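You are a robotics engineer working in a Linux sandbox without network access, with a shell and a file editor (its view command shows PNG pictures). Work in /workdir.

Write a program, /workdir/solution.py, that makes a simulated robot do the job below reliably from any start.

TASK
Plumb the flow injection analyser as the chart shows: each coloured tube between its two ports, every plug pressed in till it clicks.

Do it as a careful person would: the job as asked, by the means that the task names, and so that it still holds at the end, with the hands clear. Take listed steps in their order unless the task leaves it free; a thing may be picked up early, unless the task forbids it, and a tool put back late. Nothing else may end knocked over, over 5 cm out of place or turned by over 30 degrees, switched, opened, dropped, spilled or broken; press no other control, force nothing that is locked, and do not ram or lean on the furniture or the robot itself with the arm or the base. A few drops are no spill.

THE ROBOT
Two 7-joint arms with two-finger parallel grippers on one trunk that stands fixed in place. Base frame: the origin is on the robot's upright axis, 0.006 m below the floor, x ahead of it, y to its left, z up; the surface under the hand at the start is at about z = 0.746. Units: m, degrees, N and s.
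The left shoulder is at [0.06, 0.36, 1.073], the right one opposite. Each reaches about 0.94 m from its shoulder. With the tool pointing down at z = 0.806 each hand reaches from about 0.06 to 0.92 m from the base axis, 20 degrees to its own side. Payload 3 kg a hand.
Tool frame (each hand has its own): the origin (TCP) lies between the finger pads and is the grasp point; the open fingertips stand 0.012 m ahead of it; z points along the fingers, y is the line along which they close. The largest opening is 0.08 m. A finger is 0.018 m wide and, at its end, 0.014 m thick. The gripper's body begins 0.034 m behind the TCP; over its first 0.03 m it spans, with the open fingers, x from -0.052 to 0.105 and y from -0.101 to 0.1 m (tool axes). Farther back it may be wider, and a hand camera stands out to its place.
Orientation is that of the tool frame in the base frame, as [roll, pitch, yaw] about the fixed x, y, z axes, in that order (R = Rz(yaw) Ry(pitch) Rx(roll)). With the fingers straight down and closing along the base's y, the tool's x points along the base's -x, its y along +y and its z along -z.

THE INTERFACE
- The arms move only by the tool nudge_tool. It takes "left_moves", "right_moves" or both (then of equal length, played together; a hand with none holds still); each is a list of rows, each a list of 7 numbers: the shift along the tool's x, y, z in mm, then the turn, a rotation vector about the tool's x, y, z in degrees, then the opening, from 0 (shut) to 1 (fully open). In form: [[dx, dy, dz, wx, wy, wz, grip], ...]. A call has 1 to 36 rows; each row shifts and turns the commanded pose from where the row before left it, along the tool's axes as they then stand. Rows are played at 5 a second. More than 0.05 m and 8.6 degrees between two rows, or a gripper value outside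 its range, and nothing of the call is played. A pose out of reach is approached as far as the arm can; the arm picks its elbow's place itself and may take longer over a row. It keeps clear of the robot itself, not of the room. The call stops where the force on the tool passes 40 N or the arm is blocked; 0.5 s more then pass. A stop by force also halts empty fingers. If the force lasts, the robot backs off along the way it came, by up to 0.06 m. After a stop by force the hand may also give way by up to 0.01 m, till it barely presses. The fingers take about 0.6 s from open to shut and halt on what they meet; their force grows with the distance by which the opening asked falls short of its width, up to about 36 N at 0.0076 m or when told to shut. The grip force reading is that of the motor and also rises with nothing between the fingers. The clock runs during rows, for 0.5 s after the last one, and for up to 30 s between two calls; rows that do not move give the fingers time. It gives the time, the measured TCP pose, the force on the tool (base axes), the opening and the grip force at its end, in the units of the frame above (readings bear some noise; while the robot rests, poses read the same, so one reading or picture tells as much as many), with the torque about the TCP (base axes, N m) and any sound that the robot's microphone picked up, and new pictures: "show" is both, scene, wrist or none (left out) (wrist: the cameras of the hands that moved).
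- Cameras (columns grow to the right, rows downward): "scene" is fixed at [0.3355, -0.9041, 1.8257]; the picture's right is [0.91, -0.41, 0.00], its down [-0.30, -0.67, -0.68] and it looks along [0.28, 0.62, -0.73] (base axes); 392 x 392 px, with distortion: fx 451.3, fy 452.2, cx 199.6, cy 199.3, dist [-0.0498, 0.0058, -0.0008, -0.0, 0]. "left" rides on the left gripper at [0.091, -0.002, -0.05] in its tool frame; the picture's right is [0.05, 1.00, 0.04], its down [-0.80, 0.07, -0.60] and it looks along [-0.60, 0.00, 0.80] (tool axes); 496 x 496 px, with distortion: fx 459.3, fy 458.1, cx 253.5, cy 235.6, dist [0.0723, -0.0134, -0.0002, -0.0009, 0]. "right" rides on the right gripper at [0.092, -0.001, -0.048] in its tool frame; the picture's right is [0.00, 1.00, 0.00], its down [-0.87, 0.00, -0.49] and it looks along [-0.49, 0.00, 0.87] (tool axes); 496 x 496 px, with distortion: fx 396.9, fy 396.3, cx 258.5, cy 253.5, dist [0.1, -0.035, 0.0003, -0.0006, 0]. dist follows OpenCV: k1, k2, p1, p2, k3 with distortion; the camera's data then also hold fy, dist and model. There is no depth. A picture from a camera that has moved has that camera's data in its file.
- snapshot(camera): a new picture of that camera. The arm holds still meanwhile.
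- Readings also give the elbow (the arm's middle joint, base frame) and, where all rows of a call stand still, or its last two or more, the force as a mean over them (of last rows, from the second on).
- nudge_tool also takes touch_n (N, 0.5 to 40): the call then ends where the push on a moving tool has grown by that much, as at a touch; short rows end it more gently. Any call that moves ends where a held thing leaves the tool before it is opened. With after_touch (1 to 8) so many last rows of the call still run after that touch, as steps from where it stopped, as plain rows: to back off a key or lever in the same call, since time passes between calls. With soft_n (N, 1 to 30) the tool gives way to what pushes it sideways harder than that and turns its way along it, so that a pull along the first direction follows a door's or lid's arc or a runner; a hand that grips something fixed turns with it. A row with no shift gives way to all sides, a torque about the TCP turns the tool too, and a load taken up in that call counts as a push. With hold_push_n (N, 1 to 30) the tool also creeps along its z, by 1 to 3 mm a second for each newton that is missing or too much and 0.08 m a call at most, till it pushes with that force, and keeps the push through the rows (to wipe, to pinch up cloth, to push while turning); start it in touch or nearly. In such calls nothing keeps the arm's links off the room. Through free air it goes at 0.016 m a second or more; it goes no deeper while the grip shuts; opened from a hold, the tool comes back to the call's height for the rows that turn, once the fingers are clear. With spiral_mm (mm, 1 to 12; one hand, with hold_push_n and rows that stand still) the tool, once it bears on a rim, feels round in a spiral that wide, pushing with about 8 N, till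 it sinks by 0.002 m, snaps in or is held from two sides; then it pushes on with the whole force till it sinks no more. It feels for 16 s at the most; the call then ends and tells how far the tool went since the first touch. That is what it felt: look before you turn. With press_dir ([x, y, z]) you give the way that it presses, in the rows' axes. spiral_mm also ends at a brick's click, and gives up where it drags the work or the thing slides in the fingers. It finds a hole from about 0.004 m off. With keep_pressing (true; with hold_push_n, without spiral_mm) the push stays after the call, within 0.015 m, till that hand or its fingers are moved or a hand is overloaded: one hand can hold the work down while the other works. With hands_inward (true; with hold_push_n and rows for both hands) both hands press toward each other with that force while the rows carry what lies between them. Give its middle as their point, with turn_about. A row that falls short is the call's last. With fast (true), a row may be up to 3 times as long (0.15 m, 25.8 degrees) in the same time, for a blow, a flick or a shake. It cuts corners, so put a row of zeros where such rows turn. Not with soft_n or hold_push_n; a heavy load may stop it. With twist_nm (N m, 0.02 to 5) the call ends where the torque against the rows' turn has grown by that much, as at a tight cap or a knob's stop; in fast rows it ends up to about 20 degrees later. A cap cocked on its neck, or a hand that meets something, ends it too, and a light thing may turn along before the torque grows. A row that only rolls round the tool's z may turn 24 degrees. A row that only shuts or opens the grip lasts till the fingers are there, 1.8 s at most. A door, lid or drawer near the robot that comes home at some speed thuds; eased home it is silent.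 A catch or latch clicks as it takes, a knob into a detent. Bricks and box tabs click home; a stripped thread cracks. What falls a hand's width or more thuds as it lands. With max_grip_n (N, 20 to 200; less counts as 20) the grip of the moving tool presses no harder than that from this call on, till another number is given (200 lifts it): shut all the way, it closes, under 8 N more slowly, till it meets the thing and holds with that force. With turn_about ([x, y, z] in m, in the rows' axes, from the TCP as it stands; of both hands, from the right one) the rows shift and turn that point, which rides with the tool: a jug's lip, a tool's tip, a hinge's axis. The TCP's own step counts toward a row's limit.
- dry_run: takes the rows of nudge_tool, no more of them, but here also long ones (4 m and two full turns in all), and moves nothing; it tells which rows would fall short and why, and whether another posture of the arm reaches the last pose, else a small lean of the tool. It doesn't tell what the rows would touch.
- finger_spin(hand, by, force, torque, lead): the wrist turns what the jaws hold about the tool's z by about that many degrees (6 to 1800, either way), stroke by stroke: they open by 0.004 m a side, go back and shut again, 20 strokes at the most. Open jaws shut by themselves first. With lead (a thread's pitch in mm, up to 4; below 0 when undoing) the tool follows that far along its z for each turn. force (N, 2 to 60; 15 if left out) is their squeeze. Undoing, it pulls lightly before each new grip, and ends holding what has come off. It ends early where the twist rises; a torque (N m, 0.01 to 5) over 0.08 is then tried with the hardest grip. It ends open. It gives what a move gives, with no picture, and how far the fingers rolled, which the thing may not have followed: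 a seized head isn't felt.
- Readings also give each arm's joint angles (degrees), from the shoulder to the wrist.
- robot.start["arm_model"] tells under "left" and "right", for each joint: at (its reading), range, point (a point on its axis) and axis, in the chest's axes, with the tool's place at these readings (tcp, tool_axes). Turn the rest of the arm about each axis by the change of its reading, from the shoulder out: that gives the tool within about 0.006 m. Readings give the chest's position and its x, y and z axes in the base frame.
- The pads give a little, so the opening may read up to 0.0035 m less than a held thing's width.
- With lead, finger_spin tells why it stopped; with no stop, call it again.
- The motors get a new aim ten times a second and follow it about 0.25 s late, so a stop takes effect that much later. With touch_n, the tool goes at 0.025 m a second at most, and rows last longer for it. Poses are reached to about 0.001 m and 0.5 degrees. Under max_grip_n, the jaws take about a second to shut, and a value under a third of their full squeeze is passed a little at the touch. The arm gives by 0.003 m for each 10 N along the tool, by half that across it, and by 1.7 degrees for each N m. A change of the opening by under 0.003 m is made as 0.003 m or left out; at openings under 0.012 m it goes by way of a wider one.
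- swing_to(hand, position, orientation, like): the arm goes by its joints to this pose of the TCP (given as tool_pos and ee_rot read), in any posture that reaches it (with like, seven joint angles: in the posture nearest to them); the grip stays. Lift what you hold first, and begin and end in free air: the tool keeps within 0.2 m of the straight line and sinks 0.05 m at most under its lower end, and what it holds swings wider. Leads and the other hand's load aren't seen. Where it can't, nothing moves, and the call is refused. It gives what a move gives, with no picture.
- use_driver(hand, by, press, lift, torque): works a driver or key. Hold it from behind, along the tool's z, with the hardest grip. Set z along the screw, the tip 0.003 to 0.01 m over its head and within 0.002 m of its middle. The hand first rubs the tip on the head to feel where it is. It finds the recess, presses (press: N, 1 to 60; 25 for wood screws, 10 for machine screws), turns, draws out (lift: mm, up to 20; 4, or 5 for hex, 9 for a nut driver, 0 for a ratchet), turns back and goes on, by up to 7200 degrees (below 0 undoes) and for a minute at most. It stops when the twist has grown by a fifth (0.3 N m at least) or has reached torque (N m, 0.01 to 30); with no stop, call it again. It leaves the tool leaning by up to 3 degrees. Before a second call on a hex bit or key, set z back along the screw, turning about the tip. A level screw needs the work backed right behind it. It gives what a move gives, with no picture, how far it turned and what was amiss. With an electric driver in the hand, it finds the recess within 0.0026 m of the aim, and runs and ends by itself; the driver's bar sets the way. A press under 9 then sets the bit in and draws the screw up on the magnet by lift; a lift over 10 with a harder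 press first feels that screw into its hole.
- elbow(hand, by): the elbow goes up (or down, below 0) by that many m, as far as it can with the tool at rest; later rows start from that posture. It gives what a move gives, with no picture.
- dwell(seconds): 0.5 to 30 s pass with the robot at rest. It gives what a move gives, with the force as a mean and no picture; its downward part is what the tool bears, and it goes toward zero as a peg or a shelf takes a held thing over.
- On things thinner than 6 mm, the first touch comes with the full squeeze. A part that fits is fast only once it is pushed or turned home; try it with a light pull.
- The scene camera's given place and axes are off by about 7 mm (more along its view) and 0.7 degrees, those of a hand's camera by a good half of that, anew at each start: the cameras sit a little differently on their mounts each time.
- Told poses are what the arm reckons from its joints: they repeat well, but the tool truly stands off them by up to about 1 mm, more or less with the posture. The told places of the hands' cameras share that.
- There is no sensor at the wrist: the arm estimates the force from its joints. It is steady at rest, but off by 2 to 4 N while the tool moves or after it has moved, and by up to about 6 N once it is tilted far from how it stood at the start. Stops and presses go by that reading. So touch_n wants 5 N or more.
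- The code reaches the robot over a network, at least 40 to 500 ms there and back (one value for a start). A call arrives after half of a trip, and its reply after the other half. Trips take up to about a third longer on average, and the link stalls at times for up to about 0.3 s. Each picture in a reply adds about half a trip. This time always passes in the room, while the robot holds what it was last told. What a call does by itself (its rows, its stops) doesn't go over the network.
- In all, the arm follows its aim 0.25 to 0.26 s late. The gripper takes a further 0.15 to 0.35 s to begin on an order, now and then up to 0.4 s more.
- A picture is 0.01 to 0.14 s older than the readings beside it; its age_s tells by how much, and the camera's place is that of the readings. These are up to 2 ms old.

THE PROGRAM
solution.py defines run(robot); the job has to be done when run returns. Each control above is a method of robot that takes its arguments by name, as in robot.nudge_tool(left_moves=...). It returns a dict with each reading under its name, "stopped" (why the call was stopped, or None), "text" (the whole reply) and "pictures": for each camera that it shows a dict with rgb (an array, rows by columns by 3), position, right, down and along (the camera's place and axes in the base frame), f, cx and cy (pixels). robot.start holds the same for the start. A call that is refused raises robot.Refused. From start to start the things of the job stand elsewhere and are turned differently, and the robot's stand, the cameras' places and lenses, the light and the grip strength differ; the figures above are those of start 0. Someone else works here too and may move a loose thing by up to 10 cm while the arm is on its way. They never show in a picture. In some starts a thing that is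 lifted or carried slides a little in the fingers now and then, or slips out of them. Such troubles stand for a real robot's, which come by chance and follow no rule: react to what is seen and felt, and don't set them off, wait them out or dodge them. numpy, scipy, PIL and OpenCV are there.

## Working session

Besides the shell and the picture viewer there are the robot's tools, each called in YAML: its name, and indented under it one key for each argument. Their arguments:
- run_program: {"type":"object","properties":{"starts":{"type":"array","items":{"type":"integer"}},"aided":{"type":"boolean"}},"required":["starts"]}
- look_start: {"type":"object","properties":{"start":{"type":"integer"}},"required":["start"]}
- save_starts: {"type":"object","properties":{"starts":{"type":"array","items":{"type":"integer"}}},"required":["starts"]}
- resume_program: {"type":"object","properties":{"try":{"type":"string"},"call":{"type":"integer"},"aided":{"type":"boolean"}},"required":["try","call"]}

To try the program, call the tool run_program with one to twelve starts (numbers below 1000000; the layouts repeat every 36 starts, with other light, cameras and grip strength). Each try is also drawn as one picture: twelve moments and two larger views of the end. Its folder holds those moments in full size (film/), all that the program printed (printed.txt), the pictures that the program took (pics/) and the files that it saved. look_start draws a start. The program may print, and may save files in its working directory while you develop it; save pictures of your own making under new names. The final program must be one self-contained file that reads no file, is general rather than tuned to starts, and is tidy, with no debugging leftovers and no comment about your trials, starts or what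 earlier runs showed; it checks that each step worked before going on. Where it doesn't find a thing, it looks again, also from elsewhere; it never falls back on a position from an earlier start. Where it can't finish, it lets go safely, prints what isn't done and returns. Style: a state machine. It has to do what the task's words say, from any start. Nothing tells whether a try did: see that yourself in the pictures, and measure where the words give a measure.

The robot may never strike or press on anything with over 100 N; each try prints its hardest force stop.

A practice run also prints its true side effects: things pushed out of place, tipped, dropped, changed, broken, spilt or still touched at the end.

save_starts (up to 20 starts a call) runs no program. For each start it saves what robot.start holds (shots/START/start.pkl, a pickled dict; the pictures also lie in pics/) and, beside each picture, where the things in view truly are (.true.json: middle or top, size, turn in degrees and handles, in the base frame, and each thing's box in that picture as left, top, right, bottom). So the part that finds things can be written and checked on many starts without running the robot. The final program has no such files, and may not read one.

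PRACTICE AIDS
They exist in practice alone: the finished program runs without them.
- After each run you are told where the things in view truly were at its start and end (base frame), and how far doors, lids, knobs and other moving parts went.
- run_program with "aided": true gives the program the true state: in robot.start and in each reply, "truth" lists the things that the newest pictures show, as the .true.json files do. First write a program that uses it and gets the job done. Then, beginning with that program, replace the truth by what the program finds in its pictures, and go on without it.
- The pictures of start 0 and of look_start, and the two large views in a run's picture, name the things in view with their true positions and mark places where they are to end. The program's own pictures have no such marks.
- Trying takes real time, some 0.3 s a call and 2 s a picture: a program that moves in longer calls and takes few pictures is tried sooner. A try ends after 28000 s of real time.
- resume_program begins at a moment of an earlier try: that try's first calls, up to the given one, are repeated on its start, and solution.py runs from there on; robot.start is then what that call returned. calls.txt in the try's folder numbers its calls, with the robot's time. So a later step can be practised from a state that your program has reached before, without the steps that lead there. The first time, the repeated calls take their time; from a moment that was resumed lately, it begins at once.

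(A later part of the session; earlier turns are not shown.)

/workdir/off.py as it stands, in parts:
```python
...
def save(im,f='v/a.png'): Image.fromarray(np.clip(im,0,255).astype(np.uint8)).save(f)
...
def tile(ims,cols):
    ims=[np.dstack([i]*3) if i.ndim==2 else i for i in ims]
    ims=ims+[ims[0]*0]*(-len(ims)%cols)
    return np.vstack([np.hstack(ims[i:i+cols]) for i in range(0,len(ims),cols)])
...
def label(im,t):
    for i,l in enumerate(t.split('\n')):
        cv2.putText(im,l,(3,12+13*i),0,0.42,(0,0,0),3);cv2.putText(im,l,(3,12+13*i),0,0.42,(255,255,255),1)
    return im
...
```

```bash
cd /workdir && cat src/g_rig.py; sed -n 105,168p src/a_base.py; sed -n 1,48p src/c_colour.py; cat build.py; cat src/z_debug.py
```

```text
# ---------------------------------------------------------------- the robot


class Setback(Exception):
    """A step did not go as planned; the state machine takes stock and goes on."""


class BadGrip(Setback):
    """A setback that only a fresh grip can mend."""


FAST, STEADY, SLOW, CREEP = 0.04, 0.018, 0.008, 0.001  # metres a row
SHUT, AJAR, WIDE = 0.0, 0.021, 0.03  # openings round a plug
TURN_A_ROW, ROWS_A_CALL = 8.0, 36
DRIFT = np.radians(12)  # how far a joint may stray from the planned posture

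# Where the hands are, and how their arms stand there.
Stance = namedtuple("Stance", "poses joints")


class Rig:
    """The robot's readings and moves. Every move is first checked against the room and the other arm."""

    def __init__(self, robot):
        self.robot = robot
        self.reply = start = robot.start
        chest = Pose(np.array(start["chest position"]), np.array(start["chest axes"]).T)
        self.fixes = {hand: np.zeros(6) for hand in HANDS}
        self.chains = {}
        for hand in HANDS:
            camera = self.pose(hand).inverse().then(View(start["pictures"][hand], hand, self.fixes[hand]).eye)
            self.chains[hand] = Chain(start["arm_model"][hand], chest, SIDE[hand], camera)
        self.asked = {hand: min(self.width(hand), FULL_OPENING) for hand in HANDS}
        self.floor, self.room = TABLE_GUESS, {}
        self.clicks, self.popped = 0, False
        self.chance, self.whim = np.random.default_rng(0), 0.0

    # ------------------------------------------------------------ readings

    def call(self, control, **arguments):
        try:
            self.reply = getattr(self.robot, control)(**arguments)
        except self.robot.Refused as refusal:
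            raise Setback(f"refused: {refusal}") from refusal
        sounds = [line for line in self.reply["text"].splitlines() if line.startswith("heard")]
        self.clicks += any("snap" in line or "click" in line for line in sounds)
        self.popped |= any("pop" in line for line in sounds)
        return self.reply["stopped"]

    def pose(self, hand):
        axes = Rotation.from_euler("xyz", self.reply[f"{hand}_ee_rot"], degrees=True).as_matrix()
        return Pose(np.array(self.reply[f"{hand}_tool_pos"], float), axes)

    def joints(self, hand):
        return np.radians(self.reply[f"{hand}_joint angles"])

    def stance(self):
        return Stance(*({hand: reading(hand) for hand in HANDS} for reading in (self.pose, self.joints)))

    def width(self, hand):
        return float(self.reply[f"{hand}_width"])

    def force(self, hand):
        return np.array(self.reply[f"{hand}_ft_force"], float)

    def look(self, hand):
        bodies = [arm_body(self.chains[each], self.joints(each), self.pose(each), self.width(each)) for each in HANDS]
        return View(self.robot.snapshot(camera=hand)["pictures"][hand], hand, self.fixes[hand], bodies)

    def aimed(self, hand, target, yaw, lean, distance):
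        """The tool's pose from which its camera looks at the target, leaning this far from plumb."""
        camera = self.chains[hand].camera
        R = fingers_down(yaw, lean - angle_between(camera.R[:, 2], UP))
        return Pose(np.asarray(target) - R @ (camera.p + distance * camera.R[:, 2]), R)

    # ------------------------------------------------------------ foresight

    def body(self, hand, pose, joints):
        return arm_body(self.chains[hand], joints, pose, max(self.width(hand), self.asked[hand]))

    def gaps(self, bodies, moving):
        """The gaps between the arms, and from the moving ones to the table and each thing in the room."""
        gaps = [bodies["left"].gap(bodies["right"])] if len(bodies) == 2 else []
        for hand in moving:
            gaps.append(bodies[hand].low[2] - self.floor + 0.004)
            gaps += [bodies[hand].gap(thing) for thing in self.room.values()]
        return np.array(gaps)

    def strain(self, poses, opening=AJAR, fingers=True):
        """How awkward it is to hold one hand or both at these poses; infinite if it can't be done."""
        cost, bodies = 0.0, {}
        for hand, pose in poses.items():
            chain = self.chains[hand]
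            joints = chain.reach(pose)
            if joints is None or chain.ease(joints) < 5:
                return np.inf
            cost += (max(0.0, 24 - chain.ease(joints)) / 10) ** 3
            bodies[hand] = arm_body(chain, joints, pose, opening, fingers)
        gaps = self.gaps(bodies, poses)
        if gaps.min() < 0.003:
            return np.inf
        gaps[0] -= 0.008 * (len(poses) == 2)
        return cost + float(np.sum((np.maximum(0.011 - gaps, 0) / 0.008) ** 2))

    def cheapest(self, options, strain):
        """The (cost, option) with the least sum of its own cost and its strain; (inf, None) if none works.

        After a setback some whim is added to the costs, so that a step is not tried twice in the same way.
        """
        best = (np.inf, None)
        options = [(cost + self.whim * self.chance.random(), option) for cost, option in options]
        for cost, option in sorted(options, key=lambda pair: pair[0]):
            if cost >= best[0] - 0.2:
                break
            best = min(best, (cost + strain(option), option), key=lambda pair: pair[0])
        return best

    def paths(self, poses, goals, pace):
        """Each moving hand's pose at every row on the straight way to its goal."""
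        rows = 1.0
        for hand, goal in goals.items():
            way = self.chains[hand].way(poses[hand], goal, np.linspace(0, 1, 17))
            turning = 16 * max(norm(a.step_to(b)[3:]) for a, b in zip(way, way[1:]))
            rows = max(rows, norm(goal.p - poses[hand].p) / pace, turning / TURN_A_ROW)
        # Speeding up over four rows, one period of a hanging tube, leaves it without swing.
        speed = np.convolve(np.ones(int(np.ceil(rows))), np.ones(4 if pace > SLOW else 1))
        parts = np.cumsum([0, *speed]) / speed.sum()
        return {hand: self.chains[hand].way(poses[hand], goal, parts) for hand, goal in goals.items()}

    def foresee(self, stance, goals, pace, allowed=None):
        """The stance after a straight move; None unless it keeps its margin, or as much of it as its ends do."""
        paths = self.paths(stance.poses, goals, pace)
        stances = [stance]
        for row in list(zip(*paths.values()))[1:]:
            poses, joints = map(dict, stances[-1])
            for hand, pose in zip(paths, row):
                chain = self.chains[hand]
                solved = chain.solve(pose, joints[hand])
                if solved is None or np.abs(solved - joints[hand]).max() > 0.5:
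                    return None
                if chain.ease(solved) < min(0.0, chain.ease(stance.joints[hand]) - 3.0):
                    return None
                poses[hand], joints[hand] = pose, solved
            if allowed and not allowed(poses):
                return None
            stances.append(Stance(poses, joints))

        def gaps(at):
            return self.gaps({hand: self.body(hand, at.poses[hand], at.joints[hand]) for hand in HANDS}, goals)

        first, last = gaps(stance), gaps(stances[-1])
        least = np.minimum(np.clip(last, 0.0, pace / 2), first) - 0.0015
        return stances[-1] if all(last >= least) and all(all(gaps(at) >= least) for at in stances[1:-1]) else None

    def settled(self, stance):
        """The same poses, with those elbows upright again that have strayed and have room to come back."""
        bodies = {hand: self.body(hand, stance.poses[hand], stance.joints[hand]) for hand in HANDS}
        joints = dict(stance.joints)
        for hand, pose in stance.poses.items():
            upright = self.chains[hand].reach(pose)
            if upright is not None and np.abs(upright - joints[hand]).max() > DRIFT:
                tidied = {**bodies, hand: self.body(hand, pose, upright)}
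                if all(self.gaps(tidied, [hand]) > np.minimum(self.gaps(bodies, [hand]) - 0.002, 0.005)):
                    bodies, joints[hand] = tidied, upright
        return Stance(stance.poses, joints)

    def varied(self, via, ends, size):
        """A random stop near this one: shifted by about `size`, and turned part way to an end or upright."""
        stop, common = {}, self.chance.normal(size=3)
        for hand, pose in via.items():
            chain = self.chains[hand]
            shift = size * (0.6 * common + self.chance.random() * (self.chance.normal(size=3) + SIDE[hand] * EY))
            others = [*(end[hand] for end in ends), Pose(pose.p, fingers_down(chain.yaw(pose)))]
            pose, = chain.way(pose, others[self.chance.integers(3)], min(1.0, 12 * size * self.chance.random()))
            stop[hand] = pose.shifted(shift).at_height(via[hand].p[2] + 0.6 * abs(shift[2]))
        return stop

    def find_way(self, vias, goals, allowed):
        """Stops near these vias through which the hands get to their goals."""
        for least in (0.0, 0.02, 0.04, 0.06, 0.09, 0.12):
            stance, stops = self.stance(), []
            for via in vias:
                for size in least + np.linspace(0, 0.1, 20):
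                    stop = self.varied(via, (stance.poses, goals), size)
                    there = self.foresee(stance, stop, FAST, allowed)
                    there = there and self.settled(there)
                    if there and via is not vias[-1]:
                        stance, stops = there, [*stops, stop]
                        break
                    if there and self.foresee(there, goals, FAST, allowed):
                        return [*stops, stop, goals]
        raise Setback("no clear way")

    # ------------------------------------------------------------ moves

    def play(self, steps, **options):
        """Sends each hand's steps as rows; gives why they were stopped, if they were."""
        moves = {f"{hand}_moves": [[*map(float, step), self.asked[hand] / FULL_OPENING] for step in rows]
                 for hand, rows in steps.items()}
        for first in range(0, max(map(len, moves.values())), ROWS_A_CALL):
            part = {name: rows[first:first + ROWS_A_CALL] for name, rows in moves.items()}
            stopped = self.call("nudge_tool", **part, **options)
            if stopped:
                return stopped
        return None

    def jaws(self, hand, opening):
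        self.asked[hand] = opening
        self.play({hand: [np.zeros(6)]})

    def shift(self, hand, by, pace, **options):
        """A short, straight and unchecked move, for work in contact."""
        count = max(1, round(norm(by) / pace))
        pose = self.pose(hand)
        return self.play({hand: [pose.step_to(pose.shifted(by / count))] * count}, **options)

    def follow(self, goals, pace, **options):
        paths = self.paths(self.stance().poses, goals, pace)
        stopped = self.play({hand: [a.step_to(b) for a, b in zip(path, path[1:])] for hand, path in paths.items()},
                            **options)
        if stopped:
            raise Setback(stopped)
        if any(norm(self.pose(hand).p - goal.p) > 0.015 for hand, goal in goals.items()):
            raise Setback("an arm fell short")

    def settle(self):
        """Brings strayed elbows back, in swings so short that the tools stay in place."""
        for hand, upright in self.settled(self.stance()).joints.items():
            pose, joints = self.pose(hand), self.joints(hand)
            angles = Rotation.from_matrix(pose.R).as_euler("xyz", degrees=True).tolist()
            swings = int(np.ceil(np.abs(upright - joints).max() / (2 * DRIFT)))
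            with contextlib.suppress(Setback):
                for like in np.degrees(np.linspace(joints, upright, swings + 1)[1:]):
                    self.call("swing_to", hand=hand, position=pose.p.tolist(), orientation=angles, like=like.tolist())

    def go(self, *choices, pace=STEADY, **options):
        """Moves straight to the first of these goals, each for one hand or both, to which the way is clear."""
        for goals in choices:
            if self.foresee(self.stance(), goals, pace):
                return self.follow(goals, pace, **options)
        raise Setback("no straight way")

    def move(self, hand, pose, pace=SLOW, **options):
        self.go({hand: pose}, pace=pace, **options)

    def travel(self, goals, height=0.0, vias=None, allowed=None):
        """Takes the hands to their goals by any clear way: near these vias, or else at least this high."""
        if vias is None:
            vias = [{hand: poses[hand].at_height(max(poses[hand].p[2], height)) for hand in goals}
                    for poses in (self.stance().poses, goals)]
        for stop in self.find_way(vias, goals, allowed):
            if any(np.abs(self.pose(hand).step_to(pose)).max() > 3 for hand, pose in stop.items()):
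                self.follow(stop, FAST)
            self.settle()




# ---------------------------------------------------------------- cameras


class View:
    """A picture with its camera model; `fix` corrects the camera's mount; `bodies` are the arms then."""

    def __init__(self, picture, hand, fix, bodies=()):
        self.rgb = np.ascontiguousarray(picture["rgb"])
        self.hand, self.bodies = hand, bodies
        self.focal = np.array([picture["f"], picture.get("fy", picture["f"])], float)
        self.middle = np.array([picture["cx"], picture["cy"]], float)
        self.dist = np.array(picture.get("dist", np.zeros(5)), float)
        axes = np.column_stack([picture["right"], picture["down"], picture["along"]])
        self.told = Pose(np.array(picture["position"], float), Rotation.from_matrix(axes).as_matrix())
        self.correct(fix)

    def correct(self, fix):
        self.eye = Pose(self.told.out(fix[:3]), self.told.R @ Rotation.from_rotvec(fix[3:]).as_matrix())

    def project(self, points):
        local = self.eye.into(points)
        depth = np.maximum(local[..., 2], 1e-4)
        x, y = local[..., 0] / depth, local[..., 1] / depth
        k1, k2, p1, p2 = self.dist[:4]
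        r2 = np.minimum(x * x + y * y, 1.5)
        gain = 1.0 + k1 * r2 + k2 * r2 * r2
        xc, yc = np.clip(x, -1.0, 1.0), np.clip(y, -1.0, 1.0)
        u = x * gain + 2 * p1 * xc * yc + p2 * (r2 + 2 * xc * xc)
        v = y * gain + p1 * (r2 + 2 * yc * yc) + 2 * p2 * xc * yc
        return np.stack([u, v], -1) * self.focal + self.middle

    def shows(self, points, margin=2.0):
        uv = self.project(points)
        size = np.array(self.rgb.shape[1::-1])
        return np.all((uv > margin) & (uv < size - 1 - margin), -1)

    def rays(self, pixels):
        flat = ((np.asarray(pixels, float) - self.middle) / self.focal).reshape(-1, 1, 2)
        flat = cv2.undistortPoints(flat, np.eye(3), self.dist).reshape(-1, 2)
        return unit(np.column_stack([flat, np.ones(len(flat))]) @ self.eye.R.T)

    def onto(self, pixels, z):
        """Where these pixels' rays meet the level plane at height z."""
        rays = self.rays(pixels)
        return self.eye.p + rays * ((z - self.eye.p[2]) / np.minimum(rays[:, 2:], -1e-3))

    def sample(self, points, image=None):
        """The image's values at a 2-D array of points in space."""
        uv = np.clip(self.project(points), -10, 2000).astype(np.float32)
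        image = self.rgb.astype(np.float32) if image is None else image
        return cv2.remap(image, uv[..., 0], uv[..., 1], cv2.INTER_LINEAR, borderMode=cv2.BORDER_REPLICATE)


def level_grid(x_range, y_range, z, step):
    x, y = np.meshgrid(np.arange(*x_range, step), np.arange(*y_range, step), indexing="ij")
    return np.stack([x, y, np.full_like(x, z)], -1)


def peaks(score, floor, size):
    return np.argwhere((score == ndimage.maximum_filter(score, size)) & (score > floor))


# ---------------------------------------------------------------- colours and the chart

# Hue, how far the hue may stray, and saturation, under white light.
TINTS = {
    "red": (1, 12, 0.7),
    "orange": (21, 12, 0.78),
    "yellow": (45, 13, 0.8),
    "green": (139, 40, 0.6),
    "blue": (228, 20, 0.68),
    "purple": (263, 22, 0.58),
}
COLOURS = (*TINTS, "black")


def chroma(rgb):
    """Colour without brightness, as a complex number: mixes of two colours lie on a line."""
    return rgb @ np.exp(2j * np.pi * np.arange(3) / 3) / (rgb.sum(-1) + 0.03)


class Palette:
    """How one camera shows the tubes' colours; learnt from the panel and the table."""

    def __init__(self, views, panel):
        top = panel.pose.out(level_grid((-0.07, 0.07), (-0.15, 0.15), 0.0, 0.003))
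        table = level_grid((0.3, 0.85), (-0.55, 0.55), panel.table, 0.01)
        white, ground = (np.concatenate([view.sample(grid)[view.shows(grid)] for view in views])
                         for grid in (top, table))
        self.white = np.percentile(white, 60, axis=0)
        self.ground = chroma(np.median(ground[ground.mean(1) < 0.75 * self.white.mean()], 0) / self.white)

    def likeness(self, rgb, colour, level):
        """0 to 1 for each pixel; black is judged against the brightness `level`."""
        rgb = np.asarray(rgb, np.float32)
        away = chroma(rgb / self.white) - self.ground
        if colour == "black":
            dark = np.clip((0.95 - rgb.mean(-1) / level) / 0.35, 0, 1)
            return (dark * np.clip((0.16 - np.abs(away)) / 0.05, 0, 1)).astype(np.float32)
        hue, stray, saturation = TINTS[colour]
        pure = cv2.cvtColor(np.float32([[[hue, saturation, 0.7]]]), cv2.COLOR_HSV2RGB)[0, 0]
        share = away / (chroma(pure) - self.ground)
        same_hue = 1 / (1 + (np.degrees(np.angle(share)) / stray) ** 6)
        return (np.clip((np.abs(share) - 0.15) / 0.5, 0, 1) * same_hue).astype(np.float32)


CHART_PITCH = np.array([0.066, 0.08])
CHART_HALF = np.array([0.16, 0.217, 0.004])
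CHART_SLOPE, CHART_MIDDLE = 60.0, 0.137

# usage: build.py [final] [resume RUN CALL] [extra.py ...]
import sys,glob,base64,zlib
a=sys.argv[1:]
s=''.join(open(f).read() for f in sorted(glob.glob('src/[a-y]_*.py')))
if 'final' not in a:
    s+=open('src/z_debug.py').read()
    if 'resume' in a:
        i=a.index('resume');n=int(a[i+2])
        s+=f"RESUME = ({n}, {base64.b64encode(zlib.compress(open(f'{a[i+1]}/s{n:04d}.pkl','rb').read()))!r})\n"
    for f in a:
        if f.endswith('.py'): s+=open(f).read()
        elif '=' in f: s+=f+'\n'
compile(s,'solution.py','exec'); open('solution.py','w').write(s); print(len(s.splitlines()),'lines')


# ======== DEBUG ========
import pickle, time, io, os, traceback, builtins, base64, zlib
np.set_printoptions(precision=4, suppress=True, linewidth=220)
T0 = time.time()
D = dict(calls=0, pics=0, truth=None, job=None, fits=[], steps=0)
def log(*a):
    with open('log.txt', 'a') as f: builtins.print(*a, file=f)
def print(*a):
    D['n'] = D.get('n', 0) + 1; log('!!', *a)
    if 'plumbed' in str(a[0]): builtins.print(*a, f"({D['n'] - 1} setbacks)")
class _P(pickle.Pickler):
    def persistent_id(self, o):
        if isinstance(o, type) and o in (Pose, Panel, Palette, Body, Hold, Seat, Plan, Chain, Fit, View, Witness, Rig, Planner, Stance): return o.__name__
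        if o is D.get('robot'): return '_robot'
class _U(pickle.Unpickler):
    def persistent_load(self, n): return D['robot'] if n == '_robot' else globals()[n]
def dump(o, f):
    with open(f, 'wb') as h: _P(h, 4).dump(o)
_call = Rig.call
def call(self, control, **kw):
    r = _call(self, control, **kw); D['calls'] += 1; l = self.reply
    extra = [x[:260] for x in l['text'].split('\n') if not x.startswith(('left_', 'right_', 'chest', 'time')) and 'joints allow' not in x]
    hs = [h for h in HANDS if h + '_moves' in kw or kw.get('hand') == h]
    log(f"#{D['calls']} t={l['time']} [{time.time()-T0:.0f}s] {control} {max([len(kw.get(h+'_moves',[])) for h in HANDS])}", {k: v for k, v in kw.items() if 'moves' not in k} or '', extra or '')
    if D.get('state') in ('press', 'line_up') and D['job'].plan.fitter in D['job'].holds: log('     to port', (1000 * D['job'].tip_to_port()).round(2), f"room {1000 * (fingertips_height(self.pose(D['job'].plan.fitter)) - D['job'].panel.z):.1f}")
    for h in hs:
        p = self.pose(h); q = self.chains[h].reach(p)
        log(f"     {h[0]} {p.p} yaw {self.chains[h].yaw(p):.0f} tilt {angle_between(p.R[:,2],-UP):.1f} F{l[h+'_ft_force']} w {l[h+'_width']} g {l[h+'_grasp_force']} q{np.round(l[h+'_joint angles']).astype(int).tolist()} dq {None if q is None else int(np.abs(np.degrees(q)-l[h+'_joint angles']).max())}")
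    return r
Rig.call = call
def look(self, hand):
    r = self.robot.snapshot(camera=hand); D['calls'] += 1; D['pics'] += 1
    v = View(r["pictures"][hand], hand, self.fixes[hand], [arm_body(self.chains[e], self.joints(e), self.pose(e), self.width(e)) for e in HANDS]); v.n = D['calls']
    v.state = {k: x for k, x in self.reply.items() if k not in ('pictures', 'arm_model', 'truth', 'text')}; v.truth = r.get('truth')
    b = v.bodies; v.bodies = [Body(x.pose, x.boxes) for x in b]; dump(v, f"v{v.n:04d}.pkl"); v.bodies = b
    log(f"#{D['calls']} look {hand}")
    return v
Rig.look = look
def note(kind, ws, guess, r, **more):
    if r is None: return log('     ', kind, 'none', [w.view.n for w in ws])
    guess = guess or r.plug
    c = D['job'].colour; tr = [t for w in ws for t in (w.view.truth or []) if t['name'].startswith(f'{c} l')]
    t = min(tr, key=lambda t: norm(t['centre'] - r.plug.p), default=None)
    log(f"     fit{len(D['fits'])} {kind} v{[w.view.n for w in ws]} {r.score:.2f} {r.scores.round(2)} d={(1000*guess.into(r.plug.p)).round(1)} lean={np.degrees(r.plug.R[:,2]@guess.R[:,:2]).round(1)} at {r.plug.p} tilt {angle_between(r.plug.R[:,2],-UP):.1f}",
        '' if t is None else f"TRUE err {(1000*(r.plug.backed(-.0015).p-t['centre'])).round(1)} tilt {t.get('tilt')}")
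    D['fits'].append(dict(views=[(w.view.n, w.view.eye) for w in ws], guess=guess, fit=r, colour=c, state=D['state'], kind=kind, **more))
_fit, _locate, _hanging, _lying = fit_plug, locate, find_hanging, find_lying
def fit_plug(ws, guess, spread, seeds=1):
    r = _fit(ws, guess, spread, seeds)
    if spread is SWUNG: note('swung', ws, guess, r, spread=spread, seeds=seeds)
    return r
def locate(ws, guess, spreads, slack):
    r = _locate(ws, guess, spreads, slack); note('locate', ws, guess, r, spread=spreads, slack=slack); return r
def find_hanging(ws, top, hang):
    r = _hanging(ws, top, hang); note('hang', ws, None, r, top=top, hang=hang); return r
def find_lying(w, *a):
    r = _lying(w, *a)
    if D['state'] == 'pick':
        for x in r: note('lying', [w], None, x)
    return r
_anchor, _track = anchor, track
def anchor(v, *a):
    e = v.eye.p; r = _anchor(v, *a); log('     anchor', r, (1000 * (v.eye.p - e)).round(2)); return r
def track(v, p, *a):
    r = _track(v, p, *a)
    if r is not p: log('     TRACK moved', (1000 * (r.pose.p - p.pose.p)).round(1), round(r.yaw - p.yaw, 2))
    return r
_play = Rig.play
def play(self, steps, **k):
    a = {h: (self.pose(h), self.joints(h)) for h in HANDS}; r = _play(self, steps, **k)
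    with open('moves.pkl', 'ab') as f: _P(f, 4).dump((D['calls'], a, steps, {h: (self.pose(h), self.joints(h)) for h in HANDS}, r))
    return r
Rig.play = play
_follow = Rig.follow
def follow(self, goals, pace, **k):
    _follow(self, goals, pace, **k)
    if pace <= SLOW: log('     off', *[((1000 * (self.pose(h).p - p.p)).round(1), (1000 * (self.pose(h).backed(-.03).p - p.backed(-.03).p)).round(1)) for h, p in goals.items()])
Rig.follow = follow
_step = Job.step
def step(self, state):
    D['job'] = self; n = D['state'] = state.__name__
    if n not in ('choose',):
        log(f"== {self.colour} {n} after call {D['calls']} t={self.rig.reply['time']} holds { {h:(x.kind,(1000*x.grip.p).round(1).tolist(),round(slant_of(x.grip))) for h,x in self.holds.items()} } plan {self.plan and (round(self.plan.cost,1),self.plan.fitter,[(s.port,round(s.yaw),s.slant) for s in self.plan.seats])}")
        rep = self.rig.reply; self.rig.reply = {k: x for k, x in rep.items() if k not in ('pictures', 'arm_model', 'truth')}
        dump((self.__dict__, n), f"s{D['calls']:04d}.pkl"); self.rig.reply = rep
        dump(D['fits'], 'fits.pkl')
    if n == 'press': log('     mouth', self.over_port(0.0).p)
    if STOP(self, n): return None
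    return _step(self, state)
Job.step = step
def run(robot):
    D['robot'] = robot
    try:
        if RESUME:
            job = Job.__new__(Job); d, n = _U(io.BytesIO(zlib.decompress(base64.b64decode(RESUME[1])))).load()
            job.__dict__.update(d); job.rig.reply = robot.start; D['calls'] = RESUME[0]; D['job'] = job; D['state'] = 'x'
            state = EXPERIMENT(job) if EXPERIMENT else getattr(job, n)
            while state is not None: state = job.step(state)
        else:
            Job(robot).run()
    except Exception:
        builtins.print(traceback.format_exc()[-900:]); log(traceback.format_exc())
    dump(D['fits'], 'fits.pkl')
    log('END', time.time() - T0)
STOP = lambda job, n: False
RESUME = EXPERIMENT = None
```

```bash
cd /workdir && ls runs/040_start1160/pics/*.png | sed 's/.*\///' | tr '\n' ' '; cat runs/040_start1160/pics/760_*.json; cat > v/tmp1.py <<'E'
exec(open('off.py').read())
import json
R='runs/040_start1160/pics/'
ims=[]
for n in (760,762,765,767,1004,1006,1008,1010):
    f=glob.glob(R+f'{n}_*.png')[0]; ims.append(label(np.array(Image.open(f).convert('RGB')),f.split('/')[-1]))
save(tile(ims,4))
E
python v/tmp1.py
```

```text
000_left.png 000_right.png 000_scene.png 002_left.png 003_right.png 007_left.png 010_left.png 014_left.png 017_left.png 021_right.png 024_right.png 028_right.png 031_right.png 036_left.png 037_right.png 041_left.png 042_right.png 045_right.png 052_right.png 064_left.png 066_left.png 070_left.png 072_left.png 086_right.png 089_right.png 092_right.png 095_right.png 1004_left.png 1006_left.png 1008_right.png 1010_right.png 106_left.png 109_left.png 118_right.png 120_right.png 123_right.png 126_right.png 133_left.png 136_left.png 137_right.png 139_right.png 168_left.png 172_left.png 181_left.png 184_left.png 185_right.png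 187_right.png 217_right.png 221_right.png 232_left.png 235_left.png 245_right.png 247_right.png 251_right.png 253_right.png 261_left.png 265_left.png 266_right.png 268_right.png 293_left.png 297_left.png 306_left.png 309_left.png 310_right.png 312_right.png 339_left.png 345_left.png 357_right.png 360_right.png 368_left.png 370_left.png 373_left.png 375_left.png 381_right.png 384_right.png 385_left.png 388_left.png 414_right.png 417_right.png 425_right.png 428_right.png 429_left.png 432_left.png 459_left.png 463_left.png 472_right.png 476_right.png 483_left.png 485_left.png 488_left.png 490_left.png 499_right.png 502_right.png 503_left.png 505_left.png 531_right.png 534_right.png 543_right.png 546_right.png 547_left.png 549_left.png 577_right.png 581_right.png 591_left.png 594_left.png 605_right.png 607_right.png 612_right.png 614_right.png 628_left.png 631_left.png 639_right.png 641_right.png 644_right.png 646_right.png 652_left.png 655_left.png 656_right.png 658_right.png 714_left.png 717_left.png 725_left.png 728_left.png 729_right.png 731_right.png 760_left.png 762_left.png 765_right.png 767_right.png 769_left.png 773_left.png 785_right.png 788_right.png 796_left.png 800_left.png 803_left.png 805_left.png 811_right.png 814_right.png 815_left.png 817_left.png 842_right.png 845_right.png 853_right.png 856_right.png 857_left.png 859_left.png 887_left.png 891_left.png 902_right.png 905_right.png 914_left.png 916_left.png 919_left.png 921_left.png 927_right.png 930_right.png 931_left.png 933_left.png 960_right.png 963_right.png 972_right.png 975_right.png 976_left.png 978_left.png {"position": [0.4957, 0.0767, 1.102], "right": [0.0927, 0.9957, 0.0043], "down": [0.8158, -0.0784, 0.573], "along": [0.5708, -0.0496, -0.8196], "f": 462.3, "cx": 248.7, "cy": 253.5, "fy": 460.6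, "dist": [0.0613, -0.014, 0.0, 0.0003, 0], "model": "radial", "age_s": 0.036}
```

View /workdir/v/a.png

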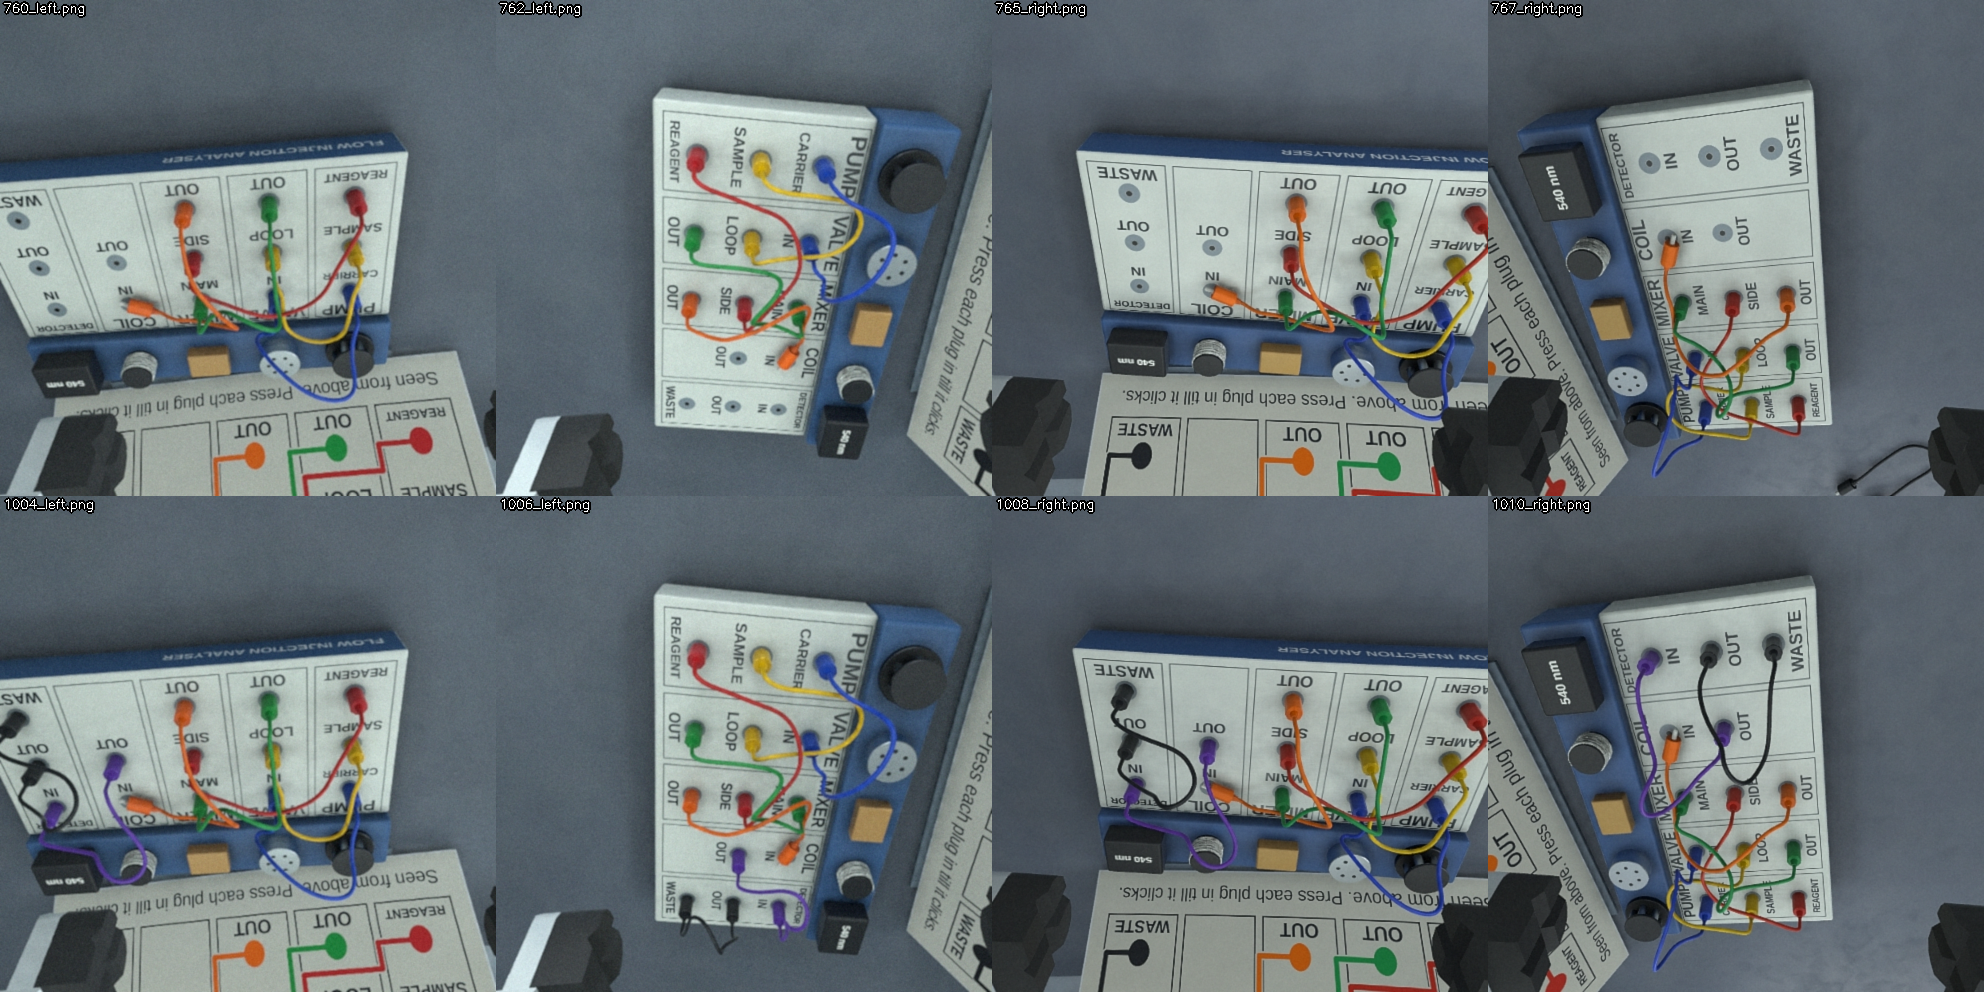

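```bash
cd /workdir && sed -n 590,655p runs/040_start1160/calls.txt | tr '\n' ';'; cat > v/tmp1.py <<'E'
exec(open('off.py').read())
import json
R='runs/040_start1160/pics/'
ims=[]
for n in (644,646,652,655,656,658,714,717):
    f=glob.glob(R+f'{n}_*.png')[0]; ims.append(label(np.array(Image.open(f).convert('RGB')),f.split('/')[-1]))
save(tile(ims,4))
E
python v/tmp1.py; cat src/h_plan.py; sed -n 55,97p src/f_body.py
```

```text
590 1147.9 s nudge_tool;591 1149.7 s nudge_tool;592 1154.0 s nudge_tool;593 1156.8 s nudge_tool;594 1159.7 s nudge_tool;595 1160.2 s snapshot;596 1162.9 s nudge_tool;597 1164.9 s nudge_tool;598 1165.3 s snapshot;599 1166.0 s snapshot;600 1167.9 s nudge_tool;601 1168.3 s snapshot;602 1170.3 s nudge_tool;603 1172.6 s nudge_tool;604 1173.7 s nudge_tool;605 1174.9 s nudge_tool;606 1176.0 s nudge_tool;607 1177.1 s nudge_tool;608 1178.2 s nudge_tool;609 1179.4 s nudge_tool;610 1180.5 s nudge_tool;611 1181.6 s nudge_tool;612 1182.9 s nudge_tool;613 1184.3 s nudge_tool;614 1185.6 s nudge_tool;615 1187.0 s nudge_tool;616 1188.3 s nudge_tool;617 1189.6 s nudge_tool;618 1191.0 s nudge_tool;619 1192.3 s nudge_tool;620 1194.2 s nudge_tool;621 1195.7 s nudge_tool;622 1197.2 s nudge_tool;623 1198.6 s nudge_tool;624 1201.4 s nudge_tool;625 1204.0 s nudge_tool;626 1205.5 s nudge_tool;627 1207.9 s nudge_tool;628 1209.8 s nudge_tool;629 1211.4 s nudge_tool;630 1212.5 s nudge_tool;631 1214.7 s nudge_tool;632 1217.1 s nudge_tool;633 1219.6 s nudge_tool;634 1222.2 s nudge_tool;635 1223.3 s nudge_tool;636 1225.3 s nudge_tool;637 1227.9 s nudge_tool;638 1230.5 s nudge_tool;639 1231.6 s nudge_tool;640 1233.3 s nudge_tool;641 1235.8 s nudge_tool;642 1238.6 s nudge_tool;643 1241.2 s nudge_tool;644 1242.3 s nudge_tool;645 1244.0 s nudge_tool;646 1246.8 s nudge_tool;647 1249.3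 s nudge_tool;648 1250.5 s nudge_tool;649 1252.2 s nudge_tool;650 1254.1 s dwell;651 1255.7 s nudge_tool;652 1258.2 s nudge_tool;653 1263.7 s nudge_tool;654 1265.2 s swing_to;655 1265.7 s snapshot;# ---------------------------------------------------------------- the room

BACK_OF_TABLE, BOTTLE_HEIGHT = 0.85, 0.21


def analyser_parts(panel):
    parts = {
        "housing": [(-0.085, -0.18, -0.046), (0.085, 0.18, -0.004)],
        "bar": [(0.085, -0.18, -0.046), (0.145, 0.18, 0.009)],
        "modules": [(0.095, -0.17, 0.0), (0.14, 0.165, 0.036)],
        "pump": [(0.096, 0.12, 0.0), (0.137, 0.161, 0.044)],
    }
    return {name: Body.block(panel.pose, *panel.scale * np.array(box)) for name, box in parts.items()}


def find_standing(view, table, known):
    """A wall in front of the unknown things, such as bottles, that this view shows at the back of the table."""
    grid = level_grid((BACK_OF_TABLE, 1.12), (-0.8, 0.8), table, 0.004)
    broad = np.log(cv2.medianBlur(view.sample(grid).astype(np.uint8), 13) + np.float32(12))
    edges = ndimage.morphological_gradient(broad, (4, 4, 1)).max(-1) > 0.22
    unseen = ~view.shows(grid)
    for body in (*view.bodies, *known):
        unseen |= body.hides(view.eye.p, grid.reshape(-1, 3)).reshape(unseen.shape)
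    edges &= ~ndimage.maximum_filter(unseen, 9)
    patches = ndimage.label(edges)[0]
    edges &= np.bincount(patches.ravel())[patches] > 45
    strips = zip(np.array_split(grid, 80, axis=1), np.array_split(edges, 80, axis=1))
    boxes = [(strip[there].min(0) - [0.012, 0.012, 0], strip[there].max(0) + [0.08, 0.012, BOTTLE_HEIGHT])
             for strip, there in strips if there.any()]
    return Body(Pose(np.zeros(3), np.eye(3)), boxes, edges=boxes)


# ---------------------------------------------------------------- grips and plans

# A grip is the tool's pose in the plug's frame. Its slant tips the tool toward its camera.
Hold = namedtuple("Hold", "kind grip hang")
Seat = namedtuple("Seat", "port yaw slant")
Plan = namedtuple("Plan", "cost fitter helper seats")

SPREAD_APART = 12.0  # the helper's slant over the fitter's, which keeps the two hands apart
RUN_UP = 0.13  # how far behind an offered plug the fitter begins
TUBE_LENGTH = 0.215  # how far a plug hangs under the hand that holds the other
TETHER = 0.15  # how far apart a tube's plugs may be carried


def rear_grip(slant):
    """From behind, in line with the plug."""
    back = 0.0045 + 0.006 * abs(np.sin(np.radians(slant)))
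    return Pose(-back * UP, turn(EY, -slant)).backed(0.0055)


def cross_grip(along, slant, depth=0.006):
    """Across the plug, this far toward its tip, with the camera on the tip's side."""
    return Pose(along * UP, turn(EY, -90 - slant)).backed(depth)


def front_grip(slant, scale):
    return cross_grip(BODY_HALF * scale + 0.002 + 0.003 * np.sin(np.radians(slant)), slant, 0.005)


def slant_of(grip):
    """The slant of a grip across the plug."""
    return float(np.degrees(np.arctan2(-grip.R[2, 2], grip.R[2, 0])))


def outlet(hold):
    """The side, in the tool's axes, on which the tube leaves the fingers."""
    return EX if hold.grip.R[2, 0] < -0.5 else -EX


def levelled(plug):
    return Pose(plug.p, frame(plug.R[:, 2] * [1, 1, 0], UP))


class Planner:
    """Chooses the hands' poses for the steps in which they work together."""

    def __init__(self, rig, panel, plugged):
        self.rig, self.panel, self.plugged = rig, panel, plugged
        ahead = np.clip(panel.pose.p[0] - 0.18, 0.45, 0.53)
        self.clearing = np.array([ahead, 0.0, panel.table + 0.38])  # free air in front of the analyser

    def seated(self, port, yaw):
        """The pose of a plug that is home in this port."""
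        return Pose(self.panel.port(port) + UP * BODY_HALF * self.panel.scale, fingers_down(yaw))

    def seat(self, fitter, port, facing, coming=None):
        """The best way to stand over a port, with the tube leaving the hand toward `facing`.

        A turn from the yaw `coming` twists the tube, so it costs too.
        """
        options = []
        for off in range(-90, 91, 15):
            yaw = self.rig.chains[fitter].yaw(self.seated(port, facing + off))
            cost = (off / 45) ** 2 + (0.0 if coming is None else abs(yaw - coming) / 150)
            options += [(cost + abs(slant) / 6, Seat(port, yaw, slant)) for slant in (0, 8, -8, 14, -14, 20, -20)]
        return self.rig.cheapest(options, lambda seat: self.rig.strain(
            {fitter: self.seated(port, seat.yaw).then(rear_grip(seat.slant))}))

    def blindness(self, fitter, pressing, watching):
        """The cost of a helper's camera that misses the port, or is in line with the fitter's or a seated plug."""
        chains = self.rig.chains
        own, other = pressing.then(chains[fitter].camera), watching.then(chains[OTHER[fitter]].camera)
        port = pressing.p - 0.02 * UP
        in_line = np.cos(np.radians(bearing(own.p - port) - bearing(other.p - port))) ** 6
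        seen = other.into([port, port + 0.04 * UP])
        hidden = cdist(np.linspace(port, other.p, 50), self.plugged + 0.03 * UP).min(initial=1.0) < 0.015
        return 1.5 * in_line + hidden + 10 * max(0.0, np.abs(seen[:, :2] / seen[:, 2:]).max() - 0.42)

    def meeting(self, fitter, helper_grip, slant, port=None, pressing=None):
        """The best (plug, helper) poses for a handover: in the clearing, or beside the tube's first port.

        With `pressing`, the helper also waits and watches there while the fitter stands at that pose.
        """
        helper, side = OTHER[fitter], SIDE[fitter]
        options = []
        for off, tilt, roll in itertools.product((0, -20, 20, -40), (58, 48, 68), (20, 0, 35)):
            yaw = side * (90 + off)
            place = self.clearing if port is None else self.panel.port(port) - 0.1 * heading(yaw) + 0.125 * UP
            plug = Pose(place, fingers_down(yaw, -tilt - slant))
            waiting = plug.turned(UP, -side * roll).then(helper_grip)
            cost = abs(off) / 40 + abs(tilt - 58) / 20 + abs(roll - 20) / 40
            options.append((cost + (self.blindness(fitter, pressing, waiting) if pressing else 0.0), (plug, waiting)))

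        def strain(option):
            plug, waiting = option
            taking = plug.then(rear_grip(slant))
            cost = self.rig.strain({fitter: taking, helper: waiting}, fingers=False)
            if cost < np.inf:
                cost += 0.3 * self.rig.strain({fitter: taking.backed(RUN_UP)})
            if pressing and cost < np.inf:
                cost += max(self.rig.strain({fitter: pressing.shifted(UP * lift), helper: waiting})
                            for lift in (0.01, 0.07, 0.13))
            return cost

        return self.rig.cheapest(options, strain)

    def lookout(self, fitter, pressing):
        """The best pose from which the free helper watches the fitter press."""
        rig, helper = self.rig, OTHER[fitter]
        options = []
        for off, lean, distance in itertools.product(range(-60, 21, 20), (76, 66, 56), (0.21, 0.25, 0.3, 0.36)):
            pose = rig.aimed(helper, pressing.p + 0.04 * UP, SIDE[fitter] * (90 + off), lean, distance)
            cost = abs(off + 20) / 80 + (76 - lean) / 15 + 15 * (distance - 0.21)
            options.append((cost + self.blindness(fitter, pressing, pose), pose))
        return rig.cheapest(options, lambda pose: max(
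            rig.strain({fitter: pressing.shifted([0, -0.012 * SIDE[fitter], lift]), helper: pose})
            for lift in (0.02, 0.11)))

    def link(self, fitter, ports):
        """The best plan for this hand to fit a tube between these ports."""
        best, side = Plan(np.inf, fitter, OTHER[fitter], None), SIDE[fitter]
        for one, two in (ports, ports[::-1]):
            places = np.array([self.panel.port(one), self.panel.port(two)])
            if norm(places[:, :2] - self.rig.chains[fitter].points[0, :2]).max() > 0.86:
                continue
            cost_one, first = self.seat(fitter, one, -75 * side)
            cost_two, second = self.seat(fitter, two, bearing(places[0] - places[1]), 90 * side)
            if cost_one + cost_two < best.cost:
                grip = front_grip(max(second.slant, 0) + SPREAD_APART, self.panel.scale)
                pressing = self.seated(one, first.yaw).then(rear_grip(first.slant))
                cost = cost_one + cost_two + self.meeting(fitter, grip, second.slant, one, pressing)[0]
                best = min(best, best._replace(cost=cost, seats=(first, second)), key=lambda plan: plan.cost)
        return best



PADS = slice(0, 2)
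FULL_OPENING, FINGERTIP = 0.08, 0.012


def fingertips_height(tool):
    return tool.out([[-0.009, 0, FINGERTIP], [0.009, 0, FINGERTIP]])[:, 2].min()


@functools.lru_cache(None)
def hand_shape(opening_mm, camera_mm, fingers):
    """The hand's boxes in the tool frame, and points along their edges."""
    pad = opening_mm / 2 + 0.6
    boxes = np.array([
        [(-9, pad, -9), (9, pad + 14, 12)], [(-9, -pad - 14, -9), (9, -pad, 12)],
        [(-10, pad + 4, -19), (10, pad + 21, -9)], [(-10, -pad - 21, -19), (10, -pad - 4, -9)],
        [(-10, pad + 4, -34), (10, pad + 26, -19)], [(-10, -pad - 26, -34), (10, -pad - 4, -19)],
        [(-24, -105, -100), (24, 105, -34)],  # palm
        [(-55, -19, -90), (-24, 19, -47)],  # cable box
        np.add(camera_mm, [(-21, -21, -44), (22, 21, 3)]),  # camera
        [(20, -9, -103), (80, 9, -64)],  # its bracket
        [(-32, -100, -162), (32, 100, -113)],  # grip on the wrist
    ])[0 if fingers else 6:] / 1000
    return boxes, np.vstack([box_edges(*box) for box in boxes])


def arm_body(chain, joints, tool, opening, fingers=True):
    """The hand at this pose, with its wrist and arm as strings of balls."""
    _, at, axes = chain.forward(joints)
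    aside = -chain.side * axes[5]
    strings = [
        (tool.backed(0.125).p, tool.backed(0.24).p, 0.05, 5),
        (at[6], at[5], 0.064, 3),
        (at[5], at[5] + 0.075 * aside, 0.064, 3),
        (at[5] + 0.085 * aside, at[5] + 0.5 * (at[3] - at[5]) + 0.03 * aside, 0.055, 5),
        (at[5] + 0.5 * (at[3] - at[5]), at[3], 0.085, 4),
        (at[3], at[0], 0.12, 4),
    ]
    balls = [(*place, radius) for a, b, radius, count in strings for place in np.linspace(a, b, count)]
    boxes, edges = hand_shape(round(1000 * opening), tuple(1000 * chain.camera.p), fingers)
    return Body(tool, boxes, balls, edges)
```

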